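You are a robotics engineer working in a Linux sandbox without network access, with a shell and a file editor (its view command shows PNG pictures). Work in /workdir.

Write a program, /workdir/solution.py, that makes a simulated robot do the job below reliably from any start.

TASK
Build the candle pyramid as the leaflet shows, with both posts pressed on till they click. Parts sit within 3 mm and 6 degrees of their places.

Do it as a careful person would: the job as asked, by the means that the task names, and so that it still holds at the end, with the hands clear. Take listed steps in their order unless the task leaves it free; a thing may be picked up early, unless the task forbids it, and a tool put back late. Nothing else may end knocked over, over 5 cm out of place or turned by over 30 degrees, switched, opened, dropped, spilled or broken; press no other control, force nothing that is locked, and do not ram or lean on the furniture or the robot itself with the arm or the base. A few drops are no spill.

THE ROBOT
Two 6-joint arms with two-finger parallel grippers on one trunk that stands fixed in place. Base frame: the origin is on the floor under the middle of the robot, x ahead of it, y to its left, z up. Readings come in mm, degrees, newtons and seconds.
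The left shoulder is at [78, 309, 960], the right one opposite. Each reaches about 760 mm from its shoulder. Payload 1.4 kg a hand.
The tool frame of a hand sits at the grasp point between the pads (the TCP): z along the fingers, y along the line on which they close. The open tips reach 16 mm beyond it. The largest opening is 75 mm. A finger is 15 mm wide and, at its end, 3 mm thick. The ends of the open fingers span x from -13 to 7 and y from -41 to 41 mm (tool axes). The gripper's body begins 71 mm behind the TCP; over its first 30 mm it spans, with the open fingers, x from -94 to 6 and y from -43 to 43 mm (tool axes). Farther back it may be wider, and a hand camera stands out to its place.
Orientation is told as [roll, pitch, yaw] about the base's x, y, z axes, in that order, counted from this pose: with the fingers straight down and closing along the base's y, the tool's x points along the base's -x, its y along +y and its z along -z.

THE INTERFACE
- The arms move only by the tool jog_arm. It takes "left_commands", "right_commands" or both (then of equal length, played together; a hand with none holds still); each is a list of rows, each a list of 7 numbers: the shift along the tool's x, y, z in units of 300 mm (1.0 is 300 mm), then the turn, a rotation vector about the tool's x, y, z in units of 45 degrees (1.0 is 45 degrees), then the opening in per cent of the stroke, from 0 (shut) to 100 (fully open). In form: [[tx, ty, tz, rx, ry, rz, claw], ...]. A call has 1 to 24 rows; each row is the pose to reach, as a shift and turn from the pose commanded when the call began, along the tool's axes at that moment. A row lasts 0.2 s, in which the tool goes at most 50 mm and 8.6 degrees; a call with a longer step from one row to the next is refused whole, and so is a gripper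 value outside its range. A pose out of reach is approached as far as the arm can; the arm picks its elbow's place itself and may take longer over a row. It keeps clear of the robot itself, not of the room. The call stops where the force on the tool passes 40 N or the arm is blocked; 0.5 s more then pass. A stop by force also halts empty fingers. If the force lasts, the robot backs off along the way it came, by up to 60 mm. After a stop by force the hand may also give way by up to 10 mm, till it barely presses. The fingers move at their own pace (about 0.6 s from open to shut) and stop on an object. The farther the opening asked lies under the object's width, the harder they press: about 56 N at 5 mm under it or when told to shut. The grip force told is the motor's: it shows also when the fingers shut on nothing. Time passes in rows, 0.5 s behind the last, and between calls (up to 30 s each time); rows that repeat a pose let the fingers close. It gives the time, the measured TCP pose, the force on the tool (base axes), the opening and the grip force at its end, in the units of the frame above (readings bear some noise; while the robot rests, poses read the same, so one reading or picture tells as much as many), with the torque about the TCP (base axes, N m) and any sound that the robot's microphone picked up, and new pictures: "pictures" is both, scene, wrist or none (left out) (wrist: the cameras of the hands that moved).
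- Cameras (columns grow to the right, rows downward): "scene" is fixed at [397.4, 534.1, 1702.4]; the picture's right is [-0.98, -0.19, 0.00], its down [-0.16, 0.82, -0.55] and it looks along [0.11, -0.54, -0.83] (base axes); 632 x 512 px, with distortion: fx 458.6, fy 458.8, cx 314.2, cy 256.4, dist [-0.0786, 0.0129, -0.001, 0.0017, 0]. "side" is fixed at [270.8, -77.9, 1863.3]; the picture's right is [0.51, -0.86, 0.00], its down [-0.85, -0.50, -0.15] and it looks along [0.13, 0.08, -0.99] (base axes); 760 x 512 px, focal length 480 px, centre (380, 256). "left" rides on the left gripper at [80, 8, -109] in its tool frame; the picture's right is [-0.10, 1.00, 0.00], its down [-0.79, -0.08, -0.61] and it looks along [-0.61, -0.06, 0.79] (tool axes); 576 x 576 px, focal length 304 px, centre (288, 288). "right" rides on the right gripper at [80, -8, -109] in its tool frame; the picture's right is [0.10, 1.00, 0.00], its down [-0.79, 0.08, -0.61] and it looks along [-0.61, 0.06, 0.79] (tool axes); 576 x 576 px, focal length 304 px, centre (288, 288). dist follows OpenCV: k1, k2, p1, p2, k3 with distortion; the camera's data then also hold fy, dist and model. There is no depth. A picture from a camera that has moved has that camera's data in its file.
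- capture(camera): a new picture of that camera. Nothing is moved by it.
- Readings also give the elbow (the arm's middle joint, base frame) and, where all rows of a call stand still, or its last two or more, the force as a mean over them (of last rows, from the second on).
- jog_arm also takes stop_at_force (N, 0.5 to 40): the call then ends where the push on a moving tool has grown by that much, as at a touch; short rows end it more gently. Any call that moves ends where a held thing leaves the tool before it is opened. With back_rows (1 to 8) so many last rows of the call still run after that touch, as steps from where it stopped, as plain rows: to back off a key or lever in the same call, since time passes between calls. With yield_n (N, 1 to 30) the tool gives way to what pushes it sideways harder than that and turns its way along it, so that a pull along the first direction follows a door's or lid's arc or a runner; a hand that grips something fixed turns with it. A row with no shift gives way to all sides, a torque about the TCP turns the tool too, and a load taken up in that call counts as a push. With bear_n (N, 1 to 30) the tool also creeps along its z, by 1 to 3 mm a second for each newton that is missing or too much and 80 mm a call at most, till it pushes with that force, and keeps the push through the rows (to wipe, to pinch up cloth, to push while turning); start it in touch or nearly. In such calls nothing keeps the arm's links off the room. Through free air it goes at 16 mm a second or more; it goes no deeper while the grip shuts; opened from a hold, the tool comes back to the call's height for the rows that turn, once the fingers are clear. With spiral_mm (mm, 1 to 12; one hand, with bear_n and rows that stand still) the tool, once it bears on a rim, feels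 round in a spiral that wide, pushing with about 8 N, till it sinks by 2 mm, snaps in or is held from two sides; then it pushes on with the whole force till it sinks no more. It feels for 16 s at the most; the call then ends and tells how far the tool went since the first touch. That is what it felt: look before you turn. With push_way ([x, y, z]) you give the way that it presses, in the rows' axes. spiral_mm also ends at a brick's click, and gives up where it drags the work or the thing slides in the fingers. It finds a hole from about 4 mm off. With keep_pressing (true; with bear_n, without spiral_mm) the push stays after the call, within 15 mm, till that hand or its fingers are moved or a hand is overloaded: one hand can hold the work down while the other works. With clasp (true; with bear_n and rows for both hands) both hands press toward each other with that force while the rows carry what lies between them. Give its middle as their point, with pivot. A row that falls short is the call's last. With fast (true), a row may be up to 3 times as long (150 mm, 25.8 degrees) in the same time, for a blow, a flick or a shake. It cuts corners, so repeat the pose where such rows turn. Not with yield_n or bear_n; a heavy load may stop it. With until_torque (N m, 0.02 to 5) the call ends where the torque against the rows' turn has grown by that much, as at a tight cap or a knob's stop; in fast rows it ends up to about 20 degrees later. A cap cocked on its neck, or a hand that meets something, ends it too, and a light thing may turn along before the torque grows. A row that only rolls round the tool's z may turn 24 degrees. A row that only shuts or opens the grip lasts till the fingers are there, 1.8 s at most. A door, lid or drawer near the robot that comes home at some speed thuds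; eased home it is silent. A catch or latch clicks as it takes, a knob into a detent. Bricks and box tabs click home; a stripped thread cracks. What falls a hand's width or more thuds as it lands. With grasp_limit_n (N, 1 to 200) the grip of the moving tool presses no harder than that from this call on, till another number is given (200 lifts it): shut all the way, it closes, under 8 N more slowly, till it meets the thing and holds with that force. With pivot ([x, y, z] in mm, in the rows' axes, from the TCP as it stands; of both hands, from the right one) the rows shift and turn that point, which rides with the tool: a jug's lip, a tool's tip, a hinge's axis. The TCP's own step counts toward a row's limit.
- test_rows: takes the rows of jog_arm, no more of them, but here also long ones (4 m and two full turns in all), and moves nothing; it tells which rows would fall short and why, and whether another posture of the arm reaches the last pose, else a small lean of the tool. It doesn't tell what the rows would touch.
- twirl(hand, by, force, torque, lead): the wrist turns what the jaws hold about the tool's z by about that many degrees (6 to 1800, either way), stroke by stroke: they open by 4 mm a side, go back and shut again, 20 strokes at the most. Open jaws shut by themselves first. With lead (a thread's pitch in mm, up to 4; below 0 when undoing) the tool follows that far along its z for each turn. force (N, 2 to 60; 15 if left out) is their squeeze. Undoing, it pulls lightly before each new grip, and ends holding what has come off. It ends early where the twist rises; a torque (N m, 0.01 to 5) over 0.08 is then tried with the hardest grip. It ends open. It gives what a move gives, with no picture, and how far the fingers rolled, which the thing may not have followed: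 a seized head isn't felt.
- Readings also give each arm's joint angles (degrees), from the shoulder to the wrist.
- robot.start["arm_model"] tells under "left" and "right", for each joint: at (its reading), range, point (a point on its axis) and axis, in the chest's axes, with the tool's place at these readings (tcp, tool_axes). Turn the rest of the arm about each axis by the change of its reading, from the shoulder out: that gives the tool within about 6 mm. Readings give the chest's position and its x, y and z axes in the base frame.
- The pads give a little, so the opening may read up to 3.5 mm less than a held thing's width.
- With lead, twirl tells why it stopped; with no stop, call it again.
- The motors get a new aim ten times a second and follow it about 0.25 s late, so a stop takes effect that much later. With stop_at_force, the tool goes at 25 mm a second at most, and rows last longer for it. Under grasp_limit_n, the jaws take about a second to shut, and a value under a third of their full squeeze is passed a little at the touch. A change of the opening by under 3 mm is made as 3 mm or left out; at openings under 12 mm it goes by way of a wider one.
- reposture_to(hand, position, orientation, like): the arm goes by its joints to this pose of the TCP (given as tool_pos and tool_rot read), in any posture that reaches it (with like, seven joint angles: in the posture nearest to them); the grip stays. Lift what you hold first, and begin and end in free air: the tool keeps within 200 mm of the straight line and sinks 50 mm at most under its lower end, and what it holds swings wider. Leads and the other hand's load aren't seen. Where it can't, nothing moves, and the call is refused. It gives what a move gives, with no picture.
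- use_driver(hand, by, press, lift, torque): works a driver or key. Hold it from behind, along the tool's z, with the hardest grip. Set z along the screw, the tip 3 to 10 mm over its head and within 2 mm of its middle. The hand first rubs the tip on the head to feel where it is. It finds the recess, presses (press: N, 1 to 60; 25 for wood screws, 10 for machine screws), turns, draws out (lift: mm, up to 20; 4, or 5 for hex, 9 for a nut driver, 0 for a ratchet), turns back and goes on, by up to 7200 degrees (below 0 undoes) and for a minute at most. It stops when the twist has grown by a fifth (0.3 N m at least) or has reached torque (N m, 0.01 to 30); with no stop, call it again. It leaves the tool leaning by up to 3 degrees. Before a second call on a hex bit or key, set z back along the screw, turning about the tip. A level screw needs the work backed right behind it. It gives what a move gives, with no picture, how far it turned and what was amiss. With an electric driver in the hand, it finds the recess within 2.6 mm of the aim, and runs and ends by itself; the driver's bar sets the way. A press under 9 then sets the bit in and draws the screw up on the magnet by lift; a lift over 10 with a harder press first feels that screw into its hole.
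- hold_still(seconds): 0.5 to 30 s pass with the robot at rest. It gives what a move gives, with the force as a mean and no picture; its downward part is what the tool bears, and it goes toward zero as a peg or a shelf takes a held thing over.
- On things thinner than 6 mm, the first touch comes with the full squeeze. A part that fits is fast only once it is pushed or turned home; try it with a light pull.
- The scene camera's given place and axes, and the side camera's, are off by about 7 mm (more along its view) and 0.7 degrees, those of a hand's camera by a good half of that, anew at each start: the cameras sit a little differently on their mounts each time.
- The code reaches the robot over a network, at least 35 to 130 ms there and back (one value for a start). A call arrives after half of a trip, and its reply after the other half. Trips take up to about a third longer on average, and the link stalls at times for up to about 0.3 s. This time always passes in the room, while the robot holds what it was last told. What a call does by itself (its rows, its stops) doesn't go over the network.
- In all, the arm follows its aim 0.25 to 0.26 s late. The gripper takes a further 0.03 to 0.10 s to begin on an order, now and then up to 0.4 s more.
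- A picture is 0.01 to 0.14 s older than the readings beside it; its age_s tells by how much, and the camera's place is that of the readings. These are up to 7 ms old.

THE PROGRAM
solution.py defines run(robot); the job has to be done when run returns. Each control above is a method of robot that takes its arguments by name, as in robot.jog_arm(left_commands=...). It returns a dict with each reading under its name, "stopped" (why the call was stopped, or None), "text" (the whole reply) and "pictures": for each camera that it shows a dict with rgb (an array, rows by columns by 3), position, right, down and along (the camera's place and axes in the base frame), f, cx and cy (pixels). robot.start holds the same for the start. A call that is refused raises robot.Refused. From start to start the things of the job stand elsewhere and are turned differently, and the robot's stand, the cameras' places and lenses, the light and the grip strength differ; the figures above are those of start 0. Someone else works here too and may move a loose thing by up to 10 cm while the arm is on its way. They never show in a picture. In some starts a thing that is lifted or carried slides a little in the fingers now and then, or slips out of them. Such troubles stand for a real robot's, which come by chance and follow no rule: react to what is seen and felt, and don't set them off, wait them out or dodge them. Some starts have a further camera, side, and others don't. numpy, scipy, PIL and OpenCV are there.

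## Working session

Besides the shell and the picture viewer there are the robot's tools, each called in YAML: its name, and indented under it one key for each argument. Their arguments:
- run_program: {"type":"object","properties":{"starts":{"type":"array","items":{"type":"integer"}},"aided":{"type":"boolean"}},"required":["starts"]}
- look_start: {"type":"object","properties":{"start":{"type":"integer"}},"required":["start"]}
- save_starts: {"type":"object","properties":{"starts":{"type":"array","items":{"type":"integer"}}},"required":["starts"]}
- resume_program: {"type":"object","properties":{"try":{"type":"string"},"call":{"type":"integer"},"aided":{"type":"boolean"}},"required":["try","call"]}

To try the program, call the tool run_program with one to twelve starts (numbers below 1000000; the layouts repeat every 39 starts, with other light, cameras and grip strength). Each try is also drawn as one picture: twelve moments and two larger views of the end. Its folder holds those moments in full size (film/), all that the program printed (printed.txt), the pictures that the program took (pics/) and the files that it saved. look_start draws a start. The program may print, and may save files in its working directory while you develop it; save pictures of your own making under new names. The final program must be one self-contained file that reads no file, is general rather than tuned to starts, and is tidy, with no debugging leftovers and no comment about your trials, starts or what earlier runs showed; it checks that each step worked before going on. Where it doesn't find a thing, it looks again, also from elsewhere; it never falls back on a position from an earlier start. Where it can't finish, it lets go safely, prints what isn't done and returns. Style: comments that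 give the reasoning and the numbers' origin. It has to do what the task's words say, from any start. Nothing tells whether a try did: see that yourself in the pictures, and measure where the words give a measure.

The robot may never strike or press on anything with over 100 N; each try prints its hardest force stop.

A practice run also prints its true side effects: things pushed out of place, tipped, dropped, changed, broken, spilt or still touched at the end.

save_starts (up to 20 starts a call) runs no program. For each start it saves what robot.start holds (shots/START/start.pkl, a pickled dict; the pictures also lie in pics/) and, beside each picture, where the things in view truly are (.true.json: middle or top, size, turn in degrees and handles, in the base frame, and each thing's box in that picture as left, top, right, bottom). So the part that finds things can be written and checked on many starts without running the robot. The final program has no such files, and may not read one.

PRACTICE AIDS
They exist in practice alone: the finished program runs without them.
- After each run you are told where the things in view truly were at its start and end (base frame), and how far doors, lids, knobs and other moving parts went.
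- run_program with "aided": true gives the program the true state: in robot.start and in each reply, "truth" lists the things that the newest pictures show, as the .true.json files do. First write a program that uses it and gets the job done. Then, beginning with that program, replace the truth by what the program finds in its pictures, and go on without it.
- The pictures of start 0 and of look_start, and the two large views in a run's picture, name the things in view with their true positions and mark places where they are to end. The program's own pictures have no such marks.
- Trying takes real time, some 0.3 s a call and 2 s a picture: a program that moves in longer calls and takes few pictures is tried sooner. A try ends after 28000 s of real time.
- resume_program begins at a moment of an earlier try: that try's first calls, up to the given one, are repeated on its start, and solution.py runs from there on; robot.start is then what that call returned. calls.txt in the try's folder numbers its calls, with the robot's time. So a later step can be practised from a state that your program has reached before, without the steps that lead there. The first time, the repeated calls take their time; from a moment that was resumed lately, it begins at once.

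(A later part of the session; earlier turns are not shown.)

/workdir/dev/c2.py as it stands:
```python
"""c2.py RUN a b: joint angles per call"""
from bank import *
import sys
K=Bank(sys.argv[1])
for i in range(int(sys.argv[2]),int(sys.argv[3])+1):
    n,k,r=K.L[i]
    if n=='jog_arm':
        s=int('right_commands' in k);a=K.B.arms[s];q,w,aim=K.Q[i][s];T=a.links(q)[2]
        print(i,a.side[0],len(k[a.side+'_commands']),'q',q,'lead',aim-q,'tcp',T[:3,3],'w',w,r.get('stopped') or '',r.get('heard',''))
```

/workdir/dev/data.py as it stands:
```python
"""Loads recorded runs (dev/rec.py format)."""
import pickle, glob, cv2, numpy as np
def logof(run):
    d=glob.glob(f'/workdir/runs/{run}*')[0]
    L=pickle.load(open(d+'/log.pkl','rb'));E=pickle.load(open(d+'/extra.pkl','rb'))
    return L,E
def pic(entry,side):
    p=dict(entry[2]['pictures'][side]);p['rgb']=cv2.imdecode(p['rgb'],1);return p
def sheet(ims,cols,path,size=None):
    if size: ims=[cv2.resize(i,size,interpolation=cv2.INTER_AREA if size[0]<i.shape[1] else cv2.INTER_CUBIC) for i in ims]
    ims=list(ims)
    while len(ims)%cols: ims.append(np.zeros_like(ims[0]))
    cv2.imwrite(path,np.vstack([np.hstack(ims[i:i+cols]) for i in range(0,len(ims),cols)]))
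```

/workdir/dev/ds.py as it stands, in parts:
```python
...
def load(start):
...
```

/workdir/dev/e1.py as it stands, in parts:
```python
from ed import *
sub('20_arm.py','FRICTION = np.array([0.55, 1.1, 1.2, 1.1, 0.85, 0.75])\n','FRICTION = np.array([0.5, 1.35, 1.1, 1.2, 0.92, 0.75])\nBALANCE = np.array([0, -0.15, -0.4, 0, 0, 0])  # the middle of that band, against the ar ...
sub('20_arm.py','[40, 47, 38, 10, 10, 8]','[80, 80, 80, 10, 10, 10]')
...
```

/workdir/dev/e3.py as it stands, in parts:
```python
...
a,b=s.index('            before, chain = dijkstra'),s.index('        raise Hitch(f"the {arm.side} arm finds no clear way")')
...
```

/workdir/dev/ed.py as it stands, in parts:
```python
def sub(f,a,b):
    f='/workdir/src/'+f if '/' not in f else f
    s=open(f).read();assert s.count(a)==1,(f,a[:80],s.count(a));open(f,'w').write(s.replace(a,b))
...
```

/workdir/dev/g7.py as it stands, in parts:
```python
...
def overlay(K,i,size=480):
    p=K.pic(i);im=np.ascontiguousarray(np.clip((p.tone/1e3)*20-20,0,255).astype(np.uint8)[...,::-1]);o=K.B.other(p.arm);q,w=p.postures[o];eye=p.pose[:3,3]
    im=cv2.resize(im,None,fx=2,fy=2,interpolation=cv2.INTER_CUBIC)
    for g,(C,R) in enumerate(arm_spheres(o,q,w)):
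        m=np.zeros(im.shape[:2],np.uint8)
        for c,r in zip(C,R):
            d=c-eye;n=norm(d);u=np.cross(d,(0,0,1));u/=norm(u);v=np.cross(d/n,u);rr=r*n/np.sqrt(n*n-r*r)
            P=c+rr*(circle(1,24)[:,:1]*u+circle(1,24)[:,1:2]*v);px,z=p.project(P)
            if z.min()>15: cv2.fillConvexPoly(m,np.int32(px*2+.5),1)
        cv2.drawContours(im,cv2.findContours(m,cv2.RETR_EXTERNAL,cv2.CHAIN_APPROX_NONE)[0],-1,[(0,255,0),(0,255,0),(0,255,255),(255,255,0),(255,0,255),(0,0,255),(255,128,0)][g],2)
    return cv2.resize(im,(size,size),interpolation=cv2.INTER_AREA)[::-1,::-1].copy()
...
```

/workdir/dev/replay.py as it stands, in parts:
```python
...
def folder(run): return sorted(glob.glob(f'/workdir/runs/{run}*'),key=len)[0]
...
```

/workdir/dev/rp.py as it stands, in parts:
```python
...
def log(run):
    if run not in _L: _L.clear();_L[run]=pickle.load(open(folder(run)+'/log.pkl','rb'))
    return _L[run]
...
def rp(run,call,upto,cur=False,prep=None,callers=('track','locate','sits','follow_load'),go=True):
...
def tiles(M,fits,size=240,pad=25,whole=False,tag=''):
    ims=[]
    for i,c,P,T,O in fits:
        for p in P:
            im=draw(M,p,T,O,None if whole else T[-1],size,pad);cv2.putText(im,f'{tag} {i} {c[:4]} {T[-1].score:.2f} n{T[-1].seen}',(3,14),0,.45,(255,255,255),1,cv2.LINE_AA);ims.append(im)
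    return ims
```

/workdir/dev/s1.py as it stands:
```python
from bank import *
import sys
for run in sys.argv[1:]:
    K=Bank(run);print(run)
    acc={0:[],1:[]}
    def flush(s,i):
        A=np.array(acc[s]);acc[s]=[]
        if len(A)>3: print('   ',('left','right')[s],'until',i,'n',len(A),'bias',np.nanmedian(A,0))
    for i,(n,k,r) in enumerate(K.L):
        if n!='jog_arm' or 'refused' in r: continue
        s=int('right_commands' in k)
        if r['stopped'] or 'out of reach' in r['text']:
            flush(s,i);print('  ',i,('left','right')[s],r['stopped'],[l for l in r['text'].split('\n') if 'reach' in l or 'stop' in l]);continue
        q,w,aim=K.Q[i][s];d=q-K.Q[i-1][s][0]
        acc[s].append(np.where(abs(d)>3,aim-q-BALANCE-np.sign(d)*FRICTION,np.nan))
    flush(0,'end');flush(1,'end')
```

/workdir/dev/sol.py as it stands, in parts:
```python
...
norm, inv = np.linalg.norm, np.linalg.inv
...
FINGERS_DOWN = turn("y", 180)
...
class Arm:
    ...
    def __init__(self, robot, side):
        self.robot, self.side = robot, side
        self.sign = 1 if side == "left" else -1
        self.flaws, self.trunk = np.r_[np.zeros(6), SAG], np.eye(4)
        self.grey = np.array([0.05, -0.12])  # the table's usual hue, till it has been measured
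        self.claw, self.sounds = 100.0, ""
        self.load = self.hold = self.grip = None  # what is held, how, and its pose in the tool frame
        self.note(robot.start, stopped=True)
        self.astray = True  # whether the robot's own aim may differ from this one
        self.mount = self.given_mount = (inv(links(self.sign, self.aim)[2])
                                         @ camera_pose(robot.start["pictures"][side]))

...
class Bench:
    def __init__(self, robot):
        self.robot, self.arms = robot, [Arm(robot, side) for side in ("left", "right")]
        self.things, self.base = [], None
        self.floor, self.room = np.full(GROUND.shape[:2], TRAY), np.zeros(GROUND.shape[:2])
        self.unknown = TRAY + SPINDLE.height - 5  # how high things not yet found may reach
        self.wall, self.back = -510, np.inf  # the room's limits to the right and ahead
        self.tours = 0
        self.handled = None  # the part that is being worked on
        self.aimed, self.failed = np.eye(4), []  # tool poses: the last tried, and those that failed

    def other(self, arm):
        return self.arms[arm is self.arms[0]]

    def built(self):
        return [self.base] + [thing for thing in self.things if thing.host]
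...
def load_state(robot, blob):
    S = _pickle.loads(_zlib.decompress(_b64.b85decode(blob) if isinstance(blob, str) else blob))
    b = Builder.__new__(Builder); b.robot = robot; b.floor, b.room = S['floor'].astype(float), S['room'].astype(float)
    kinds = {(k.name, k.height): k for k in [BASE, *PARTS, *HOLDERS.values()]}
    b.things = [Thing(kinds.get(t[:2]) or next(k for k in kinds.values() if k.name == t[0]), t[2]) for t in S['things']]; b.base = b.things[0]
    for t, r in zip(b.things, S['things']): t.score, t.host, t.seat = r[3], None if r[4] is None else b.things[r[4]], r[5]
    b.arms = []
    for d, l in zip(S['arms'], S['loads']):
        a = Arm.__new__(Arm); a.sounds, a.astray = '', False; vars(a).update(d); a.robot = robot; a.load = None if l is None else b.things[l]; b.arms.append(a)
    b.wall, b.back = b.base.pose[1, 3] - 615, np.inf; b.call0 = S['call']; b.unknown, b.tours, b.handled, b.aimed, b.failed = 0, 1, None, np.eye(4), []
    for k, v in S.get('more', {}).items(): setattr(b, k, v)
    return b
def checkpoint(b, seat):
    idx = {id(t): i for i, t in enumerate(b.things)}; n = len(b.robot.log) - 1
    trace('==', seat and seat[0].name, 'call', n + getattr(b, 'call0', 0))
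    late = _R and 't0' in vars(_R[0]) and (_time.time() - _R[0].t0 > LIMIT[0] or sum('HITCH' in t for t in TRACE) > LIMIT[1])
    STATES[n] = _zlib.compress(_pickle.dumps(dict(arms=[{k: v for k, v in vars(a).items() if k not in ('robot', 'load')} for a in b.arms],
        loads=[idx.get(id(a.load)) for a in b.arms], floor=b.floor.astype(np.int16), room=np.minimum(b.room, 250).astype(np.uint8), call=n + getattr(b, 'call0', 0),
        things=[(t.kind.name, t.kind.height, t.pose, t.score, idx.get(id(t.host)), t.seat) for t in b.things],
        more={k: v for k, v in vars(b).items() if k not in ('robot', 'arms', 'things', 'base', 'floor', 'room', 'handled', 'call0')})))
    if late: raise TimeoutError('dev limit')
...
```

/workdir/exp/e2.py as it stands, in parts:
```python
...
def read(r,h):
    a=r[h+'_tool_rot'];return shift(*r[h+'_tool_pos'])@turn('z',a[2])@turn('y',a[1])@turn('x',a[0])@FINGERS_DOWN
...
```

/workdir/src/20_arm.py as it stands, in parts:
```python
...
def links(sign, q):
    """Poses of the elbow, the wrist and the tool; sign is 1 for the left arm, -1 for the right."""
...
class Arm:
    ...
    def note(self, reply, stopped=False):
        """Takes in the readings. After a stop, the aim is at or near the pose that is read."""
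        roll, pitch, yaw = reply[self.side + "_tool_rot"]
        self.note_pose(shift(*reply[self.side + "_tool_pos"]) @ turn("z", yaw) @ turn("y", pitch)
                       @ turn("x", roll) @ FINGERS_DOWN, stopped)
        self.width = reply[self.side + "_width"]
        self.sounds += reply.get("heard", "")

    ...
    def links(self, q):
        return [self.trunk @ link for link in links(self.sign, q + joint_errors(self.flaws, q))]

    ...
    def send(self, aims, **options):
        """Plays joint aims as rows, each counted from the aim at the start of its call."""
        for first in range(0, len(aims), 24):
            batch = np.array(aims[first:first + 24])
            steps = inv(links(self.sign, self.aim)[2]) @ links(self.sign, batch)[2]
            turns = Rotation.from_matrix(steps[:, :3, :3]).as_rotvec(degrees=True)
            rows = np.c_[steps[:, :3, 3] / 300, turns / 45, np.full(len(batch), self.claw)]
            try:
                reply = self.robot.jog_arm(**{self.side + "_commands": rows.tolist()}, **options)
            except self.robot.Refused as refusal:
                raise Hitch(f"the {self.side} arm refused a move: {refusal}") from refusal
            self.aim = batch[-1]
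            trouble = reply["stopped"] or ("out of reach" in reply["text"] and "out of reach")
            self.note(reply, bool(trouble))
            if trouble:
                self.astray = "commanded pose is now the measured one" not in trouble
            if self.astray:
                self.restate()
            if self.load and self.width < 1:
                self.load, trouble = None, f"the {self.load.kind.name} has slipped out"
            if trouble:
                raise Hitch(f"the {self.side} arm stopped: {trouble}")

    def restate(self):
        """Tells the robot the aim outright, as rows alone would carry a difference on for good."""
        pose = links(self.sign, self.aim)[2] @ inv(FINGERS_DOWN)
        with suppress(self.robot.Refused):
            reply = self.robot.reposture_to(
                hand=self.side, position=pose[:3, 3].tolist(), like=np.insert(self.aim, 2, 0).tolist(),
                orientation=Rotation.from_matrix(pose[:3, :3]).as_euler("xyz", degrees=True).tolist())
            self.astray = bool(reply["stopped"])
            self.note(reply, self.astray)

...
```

```bash
cd /workdir/dev; python c2.py 034_start180 618 704 | cut -c1-170; python s1.py 034_start180 | tail -20
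```

```text
619 l 6 q [39.9 37.  74.3 41.9 92.1  2.4] lead [ 0.  -1.4  0.8  0.5  0.1  0.1] tcp [445.  -15.2 901.5] w 40.0  
620 l 23 q [-20.  -22.8 111.8  62.3  89.8  -0.3] lead [-0.4 -0.6  1.   0.7 -0.5 -0.3] tcp [ 282.2  380.7 1037.9] w 40.0  
621 r 1 q [  6.1  20.8 123.1  -7.   60.  -29.5] lead [ 0.5  0.6  0.5 -0.9 -0.5 -0.4] tcp [ 482.3 -191.3  854. ] w 45.6  
622 r 12 q [  6.   12.2 112.   10.2  92.3  -0.4] lead [ 0.7 -1.2 -1.1  0.7  1.   0.7] tcp [ 508.8 -260.3  932.7] w 45.6  
623 r 9 q [ 6.1 26.  92.5  9.5 92.8 -0.3] lead [ 0.7  1.2 -1.6 -0.5  0.8  0.6] tcp [ 597.2 -252.2  952.1] w 45.6  
625 r 10 q [  6.1  29.5 100.5  -2.1  92.8  -0.1] lead [ 0.7  1.1  1.  -1.7  0.7  0.4] tcp [ 593.7 -252.1  897.3] w 45.6  
626 r 4 q [  6.1  30.6 100.5  -2.9  92.7  -0.1] lead [-0.   1.1 -0.4 -1.3  0.1  0. ] tcp [ 594.8 -251.8  889.1] w 45.6  
628 r 4 q [  6.1  31.6 100.7  -5.   92.7  -0.1] lead [-0.   1.4 -0.3 -0.3 -0.   0. ] tcp [ 599.3 -251.7  884.8] w 45.6  
629 r 4 q [  6.2  31.9 100.7  -4.1  92.8  -0.1] lead [-0.1  1.2 -0.4  1.1 -0.1 -0.1] tcp [ 595.9 -251.1  879.4] w 45.6  
630 r 2 q [  6.1  32.  100.6  -3.7  92.8  -0.1] lead [-0.   1.2 -0.3  0.8 -0.1 -0. ] tcp [ 595.3 -252.4  878.7] w 18.9  
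631 r 12 q [ 6.1 26.9 92.7  9.6 92.9 -0.2] lead [-0.  -1.8 -1.6  1.6 -0.2  0.1] tcp [ 595.8 -252.2  942.5] w 18.9  
632 r 10 q [14.8 44.5 54.8 23.9 94.   3. ] lead [ 0.3  1.1 -1.1  0.2  0.4  0.4] tcp [ 672.6 -148.6  999.8] w 18.9  
633 r 12 q [28.5 49.2 56.  22.2 93.1  2.5] lead [ 0.7  1.6 -0.3 -0.6 -0.2 -0.4] tcp [620.3  -4.3 944. ] w 18.9  
634 l 24 q [  9.8  47.   93.5 -17.2  59.5 -17.6] lead [ 0.5  1.5 -1.3 -1.  -0.8 -0.6] tcp [616.2 133.1 831.9] w 40.0  
635 l 3 q [  9.8  47.1  93.3 -17.   59.4 -17.8] lead [ 0.4  1.4 -1.1 -1.2 -0.6 -0.4] tcp [616.8 132.5 832.7] w 40.0  
638 r 3 q [28.7 49.5 57.  21.5 94.1  2.2] lead [ 0.8  1.5  0.6 -1.2  1.  -0.5] tcp [619.5  -5.8 935. ] w 18.9  
639 r 4 q [28.8 51.  56.9 21.  94.9  2.1] lead [-0.1  1.  -0.3 -1.5  0.8  0.1] tcp [621.   -6.4 921. ] w 18.9  
642 r 4 q [28.8 51.7 56.9 19.8 95.3  2.2] lead [-0.1  1.3  0.1 -1.4  0.8 -0.1] tcp [624.5  -6.2 917.1] w 18.9  
645 r 4 q [28.8 52.6 56.9 19.  96.   2.2] lead [-0.1  1.4  0.2 -1.5  0.6 -0. ] tcp [626.7  -6.5 909.2] w 18.9  
646 r 4 q [28.8 52.6 57.  18.8 95.9  2.1] lead [ 0.   1.7 -0.5  0.2  0.2  0.1] tcp [627.   -6.1 909.3] w 18.9  
647 r 4 q [29.  53.2 57.1 18.7 96.   2.2] lead [-0.2  1.8 -0.5  0.1 -0.1 -0.1] tcp [625.6  -5.  902.1] w 18.9  
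648 r 4 q [28.8 54.2 57.3 17.9 96.2  2.2] lead [ 0.2  1.9 -0.6 -1.3  1.2  0. ] tcp [627.6  -7.  892.2] w 18.9  
649 r 4 q [29.  54.4 57.1 17.9 96.   2.2] lead [-0.1  2.7  0.4  0.3 -1.1 -0. ] tcp [627.2  -5.  892.2] w 18.9  
650 r 4 q [28.9 54.4 57.1 17.9 96.   2.1] lead [0.1 3.3 0.8 2.3 1.  0.1] tcp [627.6  -6.  891.5] w 18.9  
651 r 4 q [29.  54.5 57.  18.  96.   2.1] lead [-0.1  4.1  1.4  4.  -0.3 -0. ] tcp [626.9  -4.9 890.9] w 18.9  
652 r 3 q [28.9 54.4 57.  17.9 96.   2.2] lead [ 0.1 -0.1 -0.4  0.1 -0.  -0. ] tcp [628.   -6.  892.3] w 18.9  
653 r 7 q [29.  54.2 57.3 17.7 96.   2.1] lead [-0.1  1.1  0.3  2.  -0.1  0. ] tcp [627.   -4.6 892.7] w 18.9  
654 r 9 q [28.8 54.3 57.5 17.5 95.9  2. ] lead [0.2 0.9 0.4 2.  0.  0.1] tcp [627.8  -6.1 891.7] w 18.9  
655 r 17 q [28.9 54.3 57.3 17.5 95.9  2. ] lead [-0.   0.9  0.7  1.8 -0.1  0. ] tcp [627.7  -5.4 891.9] w 18.9  
656 r 21 q [29.  54.  58.8 16.6 95.8  1.8] lead [0. 0. 0. 0. 0. 0.] tcp [625.   -5.8 887.5] w 18.9 stopped in row 13 (right hand): the arm was blocked; the commanded pose
657 r 1 q [29.  54.  58.5 16.7 96.   1.8] lead [-0.  -0.2 -0.1 -0.  -0.1  0. ] tcp [626.1  -5.4 889.1] w 18.9  
658 r 1 q [29.  54.  58.6 17.4 96.   1.8] lead [-0.1 -0.1 -0.1 -0.8 -0.2  0. ] tcp [623.5  -6.2 887.3] w 45.9  
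659 r 13 q [28.9 55.  40.9 35.9 95.9  1.7] lead [-0.  -0.5  0.5 -1.2 -0.1  0. ] tcp [621.9  -7.7 952.1] w 45.9  
662 l 24 q [-19.2 -22.4 109.4  64.8  91.1   1.3] lead [-1.2 -0.8  3.1 -1.9 -0.4 -0.7] tcp [ 279.6  379.1 1046.4] w 40.0  
663 r 1 q [28.9 55.2 40.6 36.4 95.9  1.8] lead [ 0.  -0.8  0.9 -1.7 -0.2 -0. ] tcp [621.5  -8.6 950.4] w 45.9  
664 r 2 q [28.9 54.2 39.1 37.3 95.7  1.7] lead [ 0.  -5.2  2.3 -2.6  0.   0. ] tcp [621.9  -7.8 968.8] w 45.9  
665 r 12 q [13.4 42.5 54.6 48.2 88.1 -6.3] lead [-0.7 -4.6  4.2 -2.4 -1.3 -0.3] tcp [ 592.7 -172.5  962. ] w 45.9  
667 r 18 q [13.2 42.8 72.5 32.6 87.3 -6.2] lead [-0.6 -0.3  2.3 -3.4 -0.9  0.9] tcp [ 580.5 -175.4  876.9] w 45.9  
668 r 4 q [13.3 44.2 72.6 32.1 87.5 -6.2] lead [-0.1 -0.  -0.5 -3.  -0.1 -0. ] tcp [ 579.6 -175.5  864.9] w 45.9  
670 r 4 q [13.2 44.1 72.  29.9 87.4 -6.6] lead [-0.1 -2.5  0.3 -3.4 -0.1  0.3] tcp [ 590.8 -173.4  871.9] w 45.9  
671 r 4 q [13.1 44.1 71.7 29.5 87.3 -6.9] lead [ 0.1 -2.1 -0.  -2.4  0.1  0.3] tcp [ 594.4 -173.7  874.8] w 45.9  
672 r 4 q [13.1 44.1 71.7 29.4 87.  -7. ] lead [ 0.  -2.3 -0.4 -2.  -0.9  0.1] tcp [ 594.3 -172.9  874.8] w 45.9  
673 r 2 q [13.3 44.1 71.5 29.6 87.1 -7. ] lead [-0.1 -2.3 -0.2 -2.2 -1.   0.1] tcp [ 594.4 -171.7  875.6] w 18.9  
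674 r 12 q [13.2 44.3 55.5 47.  86.8 -7.4] lead [-0.1 -4.   1.8 -1.9 -0.8  0.5] tcp [ 594.2 -172.   942.2] w 18.9  
675 r 11 q [35.7 34.  59.7 52.  90.4  2.5] lead [ 0.9 -4.7  3.9 -2.9  1.5  0.6] tcp [475.7   2.  998.8] w 18.9  
676 r 8 q [36.4 31.6 77.9 34.4 91.3  2.7] lead [ 0.9 -3.3  2.  -3.   1.4  0.5] tcp [473.6   4.  938.8] w 18.9  
677 l 24 q [ 12.4  23.5 132.9 -22.7  31.9 -34.5] lead [-0.   2.5  0.3 -2.4 -2.2 -2.3] tcp [407.9  93.4 853.4] w 40.0  
678 l 7 q [ 13.7  26.2 133.9 -26.1  29.5 -36.5] lead [ 0.2  2.6  0.2 -1.7 -1.7 -1.5] tcp [397.8  83.4 842.2] w 40.0  
681 r 3 q [37.  34.4 77.  33.2 92.6  3.2] lead [ 1.  -0.3 -0.6 -3.   1.7  0.6] tcp [478.5   9.8 922.7] w 18.9  
682 r 4 q [36.9 37.  76.3 33.3 92.7  3.2] lead [ 0.1 -0.5  0.2 -2.   1.4  0. ] tcp [479.8   8.7 903.5] w 18.9  
685 r 4 q [37.1 37.3 75.8 33.4 93.2  3.2] lead [-0.3  1.   0.3 -2.6  1.6 -0.1] tcp [480.8  10.2 903.5] w 18.9  
688 r 4 q [37.  37.7 75.2 33.6 93.4  3.3] lead [-0.   0.8  0.6 -3.   2.1 -0.1] tcp [482.9   9.9 903.5] w 18.9  
689 r 4 q [37.  38.2 74.1 34.6 93.2  3.3] lead [ 0.   0.8  0.7 -1.   0.2  0. ] tcp [483.2  10.7 903.3] w 18.9  
690 r 1 q [37.  38.8 73.  36.1 93.2  3.4] lead [-0.  -0.7  0.7 -1.5  0.  -0. ] tcp [481.9   9.9 902.7] w 18.9  
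693 r 4 q [36.9 38.8 68.7 41.6 93.2  3.3] lead [ 0.  -1.9  0.8 -1.7  0.1  0. ] tcp [480.    8.1 919.6] w 18.9  
696 r 6 q [36.8 35.4 74.4 36.4 91.5  2.9] lead [-0.5 -3.6  3.  -4.4 -0.1 -0.5] tcp [476.8   9.7 924. ] w 18.9  
697 r 4 q [36.7 38.1 73.8 36.2 91.8  2.8] lead [ 0.1 -0.6  0.1 -2.1  1.5  0.1] tcp [478.6   8.6 903.6] w 18.9  
700 r 4 q [36.8 39.3 73.8 36.1 92.7  2.9] lead [-0.3  0.1 -0.2 -2.8  1.3 -0.1] tcp [478.7   7.  893.1] w 18.9  
703 r 4 q [36.6 39.4 73.  36.4 93.5  2.9] lead [ 0.  -2.6  0.6 -3.9  1.6 -0. ] tcp [483.2   5.3 896.4] w 18.9  
704 r 4 q [36.6 39.5 72.5 38.  93.3  2.8] lead [ 0.  -2.1  0.1 -1.6  0.2  0.1] tcp [479.7   3.2 896.6] w 18.9  
034_start180
    right until 656 n 251 bias [ 0.   0.1  0.   0.1  0.1 -0. ]
   656 right stopped in row 13 (right hand): the arm was blocked; the commanded pose is now the measured one ['stops so far: 1', 'stopped in row 13 (right hand): the arm was blocked; the commanded pose is now the measured one']
    left until end n 279 bias [-0.2  0.3  0.4 -0.6 -0.4 -0.6]
    right until end n 229 bias [-1.4 -2.5  2.3 -2.8 -1.6 -0.2]
```

```bash
cd /workdir/dev; cat s1.py; cat > t1.py <<'E'
from bank import *
for run in ('034_start158','034_start162','034_start169','034_start174','034_start180','034_start193'):
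    L=pickle.load(open(folder(run)+'/log.pkl','rb'))
    for i,(n,k,r) in enumerate(L):
        if n=='reposture_to' or r.get('stopped'):
            s=k.get('hand') or ('left' if 'left_commands' in k else 'right')
            p=[x[2] for x in L[:i] if s+'_tool_pos' in x[2]][-1]
            print(run,i,n,s,r.get('refused') or ('dt %.1f'%(r['clock']-p['clock']),np.array(r[s+'_tool_pos'])-p[s+'_tool_pos'],np.array(r[s+'_tool_rot'])-p[s+'_tool_rot'],str(r['stopped'])[:70]))
E
python t1.py; for r in 158 162 169 174 193; do python s1.py 034_start$r | cut -c1-120; done
```

```text
from bank import *
import sys
for run in sys.argv[1:]:
    K=Bank(run);print(run)
    acc={0:[],1:[]}
    def flush(s,i):
        A=np.array(acc[s]);acc[s]=[]
        if len(A)>3: print('   ',('left','right')[s],'until',i,'n',len(A),'bias',np.nanmedian(A,0))
    for i,(n,k,r) in enumerate(K.L):
        if n!='jog_arm' or 'refused' in r: continue
        s=int('right_commands' in k)
        if r['stopped'] or 'out of reach' in r['text']:
            flush(s,i);print('  ',i,('left','right')[s],r['stopped'],[l for l in r['text'].split('\n') if 'reach' in l or 'stop' in l]);continue
        q,w,aim=K.Q[i][s];d=q-K.Q[i-1][s][0]
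        acc[s].append(np.where(abs(d)>3,aim-q-BALANCE-np.sign(d)*FRICTION,np.nan))
    flush(0,'end');flush(1,'end')
034_start158 2 reposture_to right ('dt 0.8', array([-0.4,  0. ,  0. ]), array([-0.1, -0.1,  0.1]), 'None')
034_start158 4 reposture_to left ('dt 0.8', array([-0.1, -0.1,  0. ]), array([0. , 0.1, 0. ]), 'None')
034_start162 2 reposture_to right ('dt 0.8', array([ 0.3,  0.1, -0.5]), array([-0.1, -0.1,  0.1]), 'None')
034_start162 4 reposture_to left ('dt 0.8', array([-0.5, -0.2,  0.2]), array([ 0. , -0.1,  0. ]), 'None')
034_start162 112 reposture_to right ('dt 0.8', array([ 0.9, -0.3,  0.6]), array([-0.1,  0.1, -0.1]), 'None')
034_start169 2 reposture_to right ('dt 0.8', array([ 0. , -0.2, -0.1]), array([-0.1,  0. ,  0.2]), 'None')
034_start169 4 reposture_to left ('dt 0.8', array([-0.1,  0. ,  0. ]), array([0., 0., 0.]), 'None')
034_start174 2 reposture_to right ('dt 0.9', array([0.2, 0.5, 0.3]), array([ 0.3, -0.1, -0.2]), 'None')
034_start174 4 reposture_to left ('dt 0.8', array([-0.1,  0. ,  0. ]), array([0. , 0. , 0.1]), 'None')
034_start180 2 reposture_to right ('dt 0.8', array([0.5, 0.2, 0.4]), array([ 0.2, -0.4, -0.3]), 'None')
034_start180 4 reposture_to left ('dt 0.8', array([-0.6,  0.7,  0. ]), array([0. , 0. , 0.1]), 'None')
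034_start180 656 jog_arm right ('dt 3.2', array([-2.4,  0. , -3.2]), array([-0.2,  0.1,  0.4]), 'stopped in row 13 (right hand): the arm was blocked; the commanded pos')
034_start193 2 reposture_to right ('dt 0.8', array([ 0.7,  1.1, -0.1]), array([ 0.1,  0. , -0.1]), 'None')
034_start193 4 reposture_to left ('dt 0.9', array([ 0.2,  0. , -0.1]), array([ 0. , -0.1,  0. ]), 'None')
034_start158
    left until end n 281 bias [ 0.   0.1  0.2 -0.  -0.1 -0. ]
    right until end n 277 bias [ 0.   0.1  0.1 -0.  -0.1 -0. ]
034_start162
    right until 111 n 40 bias [ 0.1  0.2  0.2 -0.   0.  -0.1]
   111 right None ["right hand out of reach, approached as far as the arm can: row 5 (row 5: the arm would meet the robo
    left until end n 280 bias [ 0.   0.1  0.1  0.  -0.1  0. ]
    right until end n 429 bias [-0.1 -0.   0.3 -0.  -0.2 -0.2]
034_start169
    left until end n 375 bias [-0.1  0.   0.4 -0.1 -0.1 -0.1]
    right until end n 423 bias [-0.   0.1  0.2 -0.1 -0.1 -0.1]
034_start174
    left until end n 296 bias [-0.   0.   0.2 -0.1 -0.   0. ]
    right until end n 211 bias [ 0.   0.1  0.1 -0.1 -0.1 -0. ]
034_start193
    left until end n 254 bias [ 0.   0.2  0.1 -0.1 -0.  -0. ]
    right until end n 286 bias [-0.  -0.   0.3 -0.1  0.1 -0. ]
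```

```bash
cd /workdir/dev; cat ed.py; python - <<'E'
from ed import *
sub('20_arm.py','''            self.note(reply, bool(trouble))
            if trouble:
                self.astray = "commanded pose is now the measured one" not in trouble
            if self.astray:
                self.restate()
''','''            for arm in self, self.partner:  # a stop resets the aims of both
                arm.note(reply, bool(trouble))
                if trouble or arm.astray:
                    arm.restate()
''')
sub('20_arm.py','''        pose = links(self.sign, self.aim)[2] @ inv(FINGERS_DOWN)
        with suppress''','''        pose, self.astray = links(self.sign, self.aim)[2] @ inv(FINGERS_DOWN), True
        with suppress''')
E
grep -n "other(" ../src/*.py | wc -l; grep -n "sounds" ../src/*.py; sed -n 1,200p ../runs/034_start169/trace.txt | grep -v " stock \| turn \| track " | sed -n 60,175p | cut -c1-110
```

```text
def sub(f,a,b):
    f='/workdir/src/'+f if '/' not in f else f
    s=open(f).read();assert s.count(a)==1,(f,a[:80],s.count(a));open(f,'w').write(s.replace(a,b))
def fn(f,start,new,end=None):
    """replaces from the line beginning with `start` up to the next def/class of the same or lower indent"""
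    import re
    f='/workdir/src/'+f if '/' not in f else f
    L=open(f).read().split('\n');i=[k for k,l in enumerate(L) if l.startswith(start)];assert len(i)==1,(start,i);i=i[0]
    ind=len(start)-len(start.lstrip());j=i+1
    while j<len(L) and not (L[j].strip() and len(L[j])-len(L[j].lstrip())<=ind): j+=1
    while L[j-1].strip()=='' : j-=1
    L[i:j]=new.rstrip('\n').split('\n') if new else []
    open(f,'w').write('\n'.join(L))
9
../src/20_arm.py:82:        self.claw, self.sounds = 100.0, ""
../src/20_arm.py:95:        self.sounds += reply.get("heard", "")
../src/80_job.py:288:            if "snap" not in self.arm.sounds:
../src/80_job.py:290:                trace("  press", newtons, self.miss(0), self.arm.sounds, self.arm.strain(self.foot(), newtons))
../src/80_job.py:291:        return "snap" in self.arm.sounds
../src/80_job.py:294:        kind, self.arm.sounds = self.thing.kind, ""
148   look [-0.2 4.2 27.9 0.7 0.7 -0.5]
151   load 0.54 [-0.1 0.1 0.1 -0.8 -0.0 -0.1]
151   look [1.9 3.1 15.9 0.6 1.7 -0.4]
152   mouth [0.1 0.3 1.2 -0.1 2.1 -0.3]
153   sunk [-1.4 -0.8 -2.7 -0.4 2.5 -0.3]
154   again [-0.4 -0.2 -8.1 -0.4 2.5 -0.3]
155   relaxed [-1.2 -1.4 -8.0 -0.4 2.6 -0.4]
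160   sits cup [-0.5 0.1 -0.3] 1.80 0.58 296
160 == cup call 160
160 plan cup [387.3 111.3 763.1] 0.33 0.56
160   left tilt 4.00 
166   locate [-1.1 -0.7 0.9] 0.50
169   locate [-0.4 0.9 0.8] 0.59
170   at [-0.3 1.7 -1.2 0.3 0.0 0.4]
171   width 18.60 19.20
176   load 0.56 [-1.8 -0.0 3.0 -0.7 1.0 0.0]
176   look [-6.5 -3.1 33.9 -0.5 1.0 -0.2]
180   load 0.54 [0.1 -0.1 -0.2 -0.1 0.8 0.0]
180   look [-3.6 -2.6 23.1 -0.2 0.3 -0.5]
183   load 0.60 [-0.2 -0.0 0.4 -0.3 0.1 0.0]
183   look [-0.3 -2.2 16.2 0.6 -0.6 -0.5]
184   mouth [1.6 -2.3 1.7 1.0 -0.9 -0.5]
185   sunk [1.4 -1.9 -0.7 1.2 -0.8 -0.5]
186   again [1.1 -2.3 -1.0 1.5 -0.6 -0.5]
187   again [0.8 -2.3 -1.6 1.5 -0.6 -0.6]
188   again [1.2 -2.5 -1.6 1.7 -0.5 -0.5]
189   again [2.0 -1.7 -1.6 1.8 -0.4 -0.4]
190   relaxed [1.4 -2.0 -0.8 1.8 -0.4 -0.5]
192   load 0.56 [0.1 0.0 -0.2 0.3 -0.4 -0.0]
192   look [2.5 -1.5 7.5 1.2 -0.4 -0.4]
195   load 0.56 [0.2 0.0 -0.4 0.0 0.2 -0.0]
195   look [2.8 -1.8 21.1 1.3 -0.2 -0.4]
199   load 0.53 [0.0 0.1 0.1 0.1 -1.0 -0.0]
199   look [0.1 -6.5 26.5 -2.3 -1.2 -0.2]
202   load 0.59 [-0.1 -0.0 0.2 0.1 0.2 -0.0]
202   look [2.2 -5.4 16.3 -1.4 -1.2 -0.2]
203   mouth [-1.3 0.4 2.1 0.3 -0.5 -0.3]
204   sunk [-2.4 1.1 -1.1 0.7 -0.3 -0.4]
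205   again [-1.5 -0.3 -8.5 0.8 -0.3 -0.3]
206   relaxed [-1.3 0.4 -8.3 0.8 -0.2 -0.3]
211   sits cup [-0.3 -0.2 -0.7] 1.21 0.59 279
211 == cup call 211
211 plan cup [250.0 243.8 758.8] 1.29 1.17
211   left tilt 4.00 
216   locate [2.9 1.2 8.8] 0.53
219   locate [-0.1 -0.5 -1.0] 0.51
220   at [-0.8 0.1 0.9 0.5 0.1 -0.0]
221   width 18.50 19.20
229   load 0.50 [-2.4 -0.2 6.2 0.2 2.4 0.0]
229   look [-8.8 -7.1 44.9 -2.8 2.8 -1.2]
233   load 0.40 [2.2 0.1 -3.3 -0.7 -3.5 -0.1]
233   look [-5.6 -2.7 27.4 0.1 -1.3 -0.0]
236   load 0.48 [3.6 0.1 -6.2 0.2 -2.0 0.0]
236   look [-3.4 -5.0 25.5 0.1 -4.4 -0.1]
237   mouth [0.0 -2.1 9.0 1.1 -5.2 -0.2]
238   mouth [1.0 -1.9 9.1 1.2 -5.1 -0.1]
239   sunk [-0.2 -2.3 8.8 1.2 -4.8 -0.1]
240   again [1.2 -2.3 9.1 1.5 -4.8 -0.1]
241   again [0.4 -2.7 8.7 1.6 -4.6 -0.2]
242   again [-0.1 -2.7 8.4 2.0 -4.4 -0.2]
243   again [0.1 -2.6 8.1 2.4 -4.2 -0.3]
244   relaxed [-0.5 -2.4 9.9 2.2 -4.0 -0.3]
246   load 0.40 [0.5 0.1 -1.1 0.2 -1.0 0.0]
246   look [-0.6 -3.0 19.1 2.1 -5.0 -0.3]
249   load 0.43 [-3.7 -0.2 7.4 -0.1 4.0 -0.0]
249   look [0.8 -1.3 20.1 2.2 -0.7 -0.1]
253   load 0.41 [-0.1 0.1 0.2 -0.3 -1.2 -0.0]
253   look [-3.3 -1.7 24.5 -0.3 -0.2 -0.1]
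256   load 0.43 [3.1 0.1 -5.1 0.4 -1.8 0.0]
256   look [-2.9 -1.1 21.9 -0.2 -2.4 -0.1]
257   mouth [1.0 -1.8 7.9 -0.2 -3.1 -0.1]
258   mouth [0.5 -2.2 7.8 -0.2 -3.0 -0.2]
259   sunk [0.1 -2.8 7.6 -0.1 -2.9 -0.2]
260   again [0.7 -2.8 7.4 0.2 -2.9 -0.2]
261   again [0.9 -2.2 6.6 0.2 -2.9 -0.2]
262   again [1.0 -2.6 6.6 0.5 -2.7 -0.2]
263   again [2.0 -2.1 6.3 0.6 -2.6 -0.1]
264   relaxed [1.9 -2.7 8.6 0.6 -2.5 0.0]
266   load 0.42 [1.6 0.0 -3.3 0.2 -3.1 0.0]
266   look [1.3 -4.2 19.9 0.4 -4.8 -0.0]
269   load 0.43 [-0.7 0.1 1.0 -0.2 -0.5 -0.0]
269   look [1.5 -2.9 29.8 1.1 -4.2 0.0]
273   load 0.48 [0.7 -0.0 -0.9 0.5 0.4 0.1]
273   look [1.4 -5.6 32.3 -2.6 -1.0 0.1]
276   load 0.47 [0.7 -0.1 -0.5 0.4 1.9 0.0]
276   look [0.9 -4.4 22.8 -2.5 0.2 0.1]
277   mouth [1.9 -4.1 12.2 -2.2 0.2 0.1]
278   mouth [1.5 -3.8 12.1 -1.9 0.4 0.1]
279   sunk [0.4 -4.4 11.8 -1.8 0.7 0.1]
280   again [1.8 -4.4 11.2 -1.6 0.7 0.1]
281   again [1.7 -4.5 10.8 -1.4 0.8 0.1]
282   again [2.5 -4.1 10.7 -1.1 1.0 0.2]
283   again [2.4 -4.0 10.3 -1.1 1.0 0.2]
284   relaxed [0.7 -3.8 12.3 -1.1 1.5 0.2]
286   load 0.45 [0.1 -0.0 -0.2 0.1 -0.8 0.0]
286   look [1.5 -4.8 20.5 -1.1 0.4 0.1]
289   load 0.44 [-4.1 0.0 7.3 -0.7 1.3 -0.1]
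289   look [6.1 -4.7 30.3 -0.3 2.2 0.4]
293   load 0.45 [2.4 0.1 -4.3 -0.3 -1.8 -0.0]
293   look [-1.6 -3.8 37.4 -1.5 -2.0 -0.1]
296   load 0.45 [1.2 -0.1 -2.2 0.1 -1.4 -0.0]
296   look [-2.1 -1.8 21.5 -0.3 -3.0 -0.1]
297   mouth [0.3 -2.9 10.3 -0.4 -3.4 -0.2]
298   mouth [0.8 -2.4 9.8 -0.3 -3.3 -0.0]
299   sunk [-0.5 -2.7 10.0 -0.4 -3.1 -0.2]
300   again [0.5 -3.1 9.8 -0.2 -3.2 -0.1]
301   again [0.8 -3.1 9.6 0.2 -2.9 -0.2]
302   again [0.2 -3.3 9.2 0.4 -2.8 -0.2]
303   again [0.5 -3.1 8.8 0.6 -2.6 -0.2]
304   relaxed [-1.4 -4.0 10.5 0.5 -2.4 -0.4]
```

```bash
cd /workdir/dev; python - <<'E'
from ed import *
sub('20_arm.py','''        self.robot, self.side = robot, side
''','''        self.robot, self.side, self.partner = robot, side, None
''')
s=open('../src/60_bench.py').read()
s=s.replace('''        self.things, self.base = [], None
        self.floor,''','''        self.arms[0].partner, self.arms[1].partner = self.arms[::-1]
        self.things, self.base = [], None
        self.floor,''',1).replace('''    def other(self, arm):
        return self.arms[arm is self.arms[0]]

''','')
open('../src/60_bench.py','w').write(s)
import re,glob
for f in glob.glob('../src/*.py'):
    s=open(f).read();t=re.sub(r'(self|bench)\.other\(arm\)','arm.partner',s)
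    if t!=s: open(f,'w').write(t)
sub('./rec.py',"    b.wall, b.back =","    b.arms[0].partner, b.arms[1].partner = b.arms[::-1]\n    b.wall, b.back =")
sub('./rec.py',"if k not in ('robot', 'load')}","if k not in ('robot', 'load', 'partner')}")
sub('./bank.py',"s.Q={}\n","s.Q={}\n")
sub('./g7.py',"K.B.other(p.arm)","p.arm.partner")
E
grep -n "other(" ../src/*.py *.py | grep -v "^sol.py" | head; cat > r13.py <<'E'
from rp import *
ims=[]
M=rp('034_start169',211,246)
for c in (216,219,229,233,236,246):
    F=[f for f in M.FITS if f[0]==c];ims+=tiles(M,F[-1:],size=300,pad=40)
sheet(ims,5,'../v/x.png')
L=M.L
print([ (t['centre'],t['tilt']) for t in L[0][2]['truth'] if 'cup' in t['name']])
E
python r13.py
```

```text
e1.py:60:        thing, watcher = arm.load, self.other(arm)
e2.py:145:            self.park(self.other(arm))
e3.py:21:            other = self.other(arm)
g7.py:18:            K.pose(i);side=K.L[i][1]['camera'];a=K.B.arms[side=='right'];o=K.B.other(a);cam=a.tool@a.mount;E,W,T=o.links(o.q)
h4.py:5:        q=s.viewpoints(arm,points.mean(0),ranges);o=s.other(arm)
h5.py:7:        B.other(arm).q=PARKED;B.other(arm).width=75;arm.width=75
[([233.0, 369.0, 755.0], 115), ([251.0, 245.0, 762.0], 0), ([388.0, 111.0, 762.0], 0), ([213.0, 50.0, 753.0], 0)]
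```

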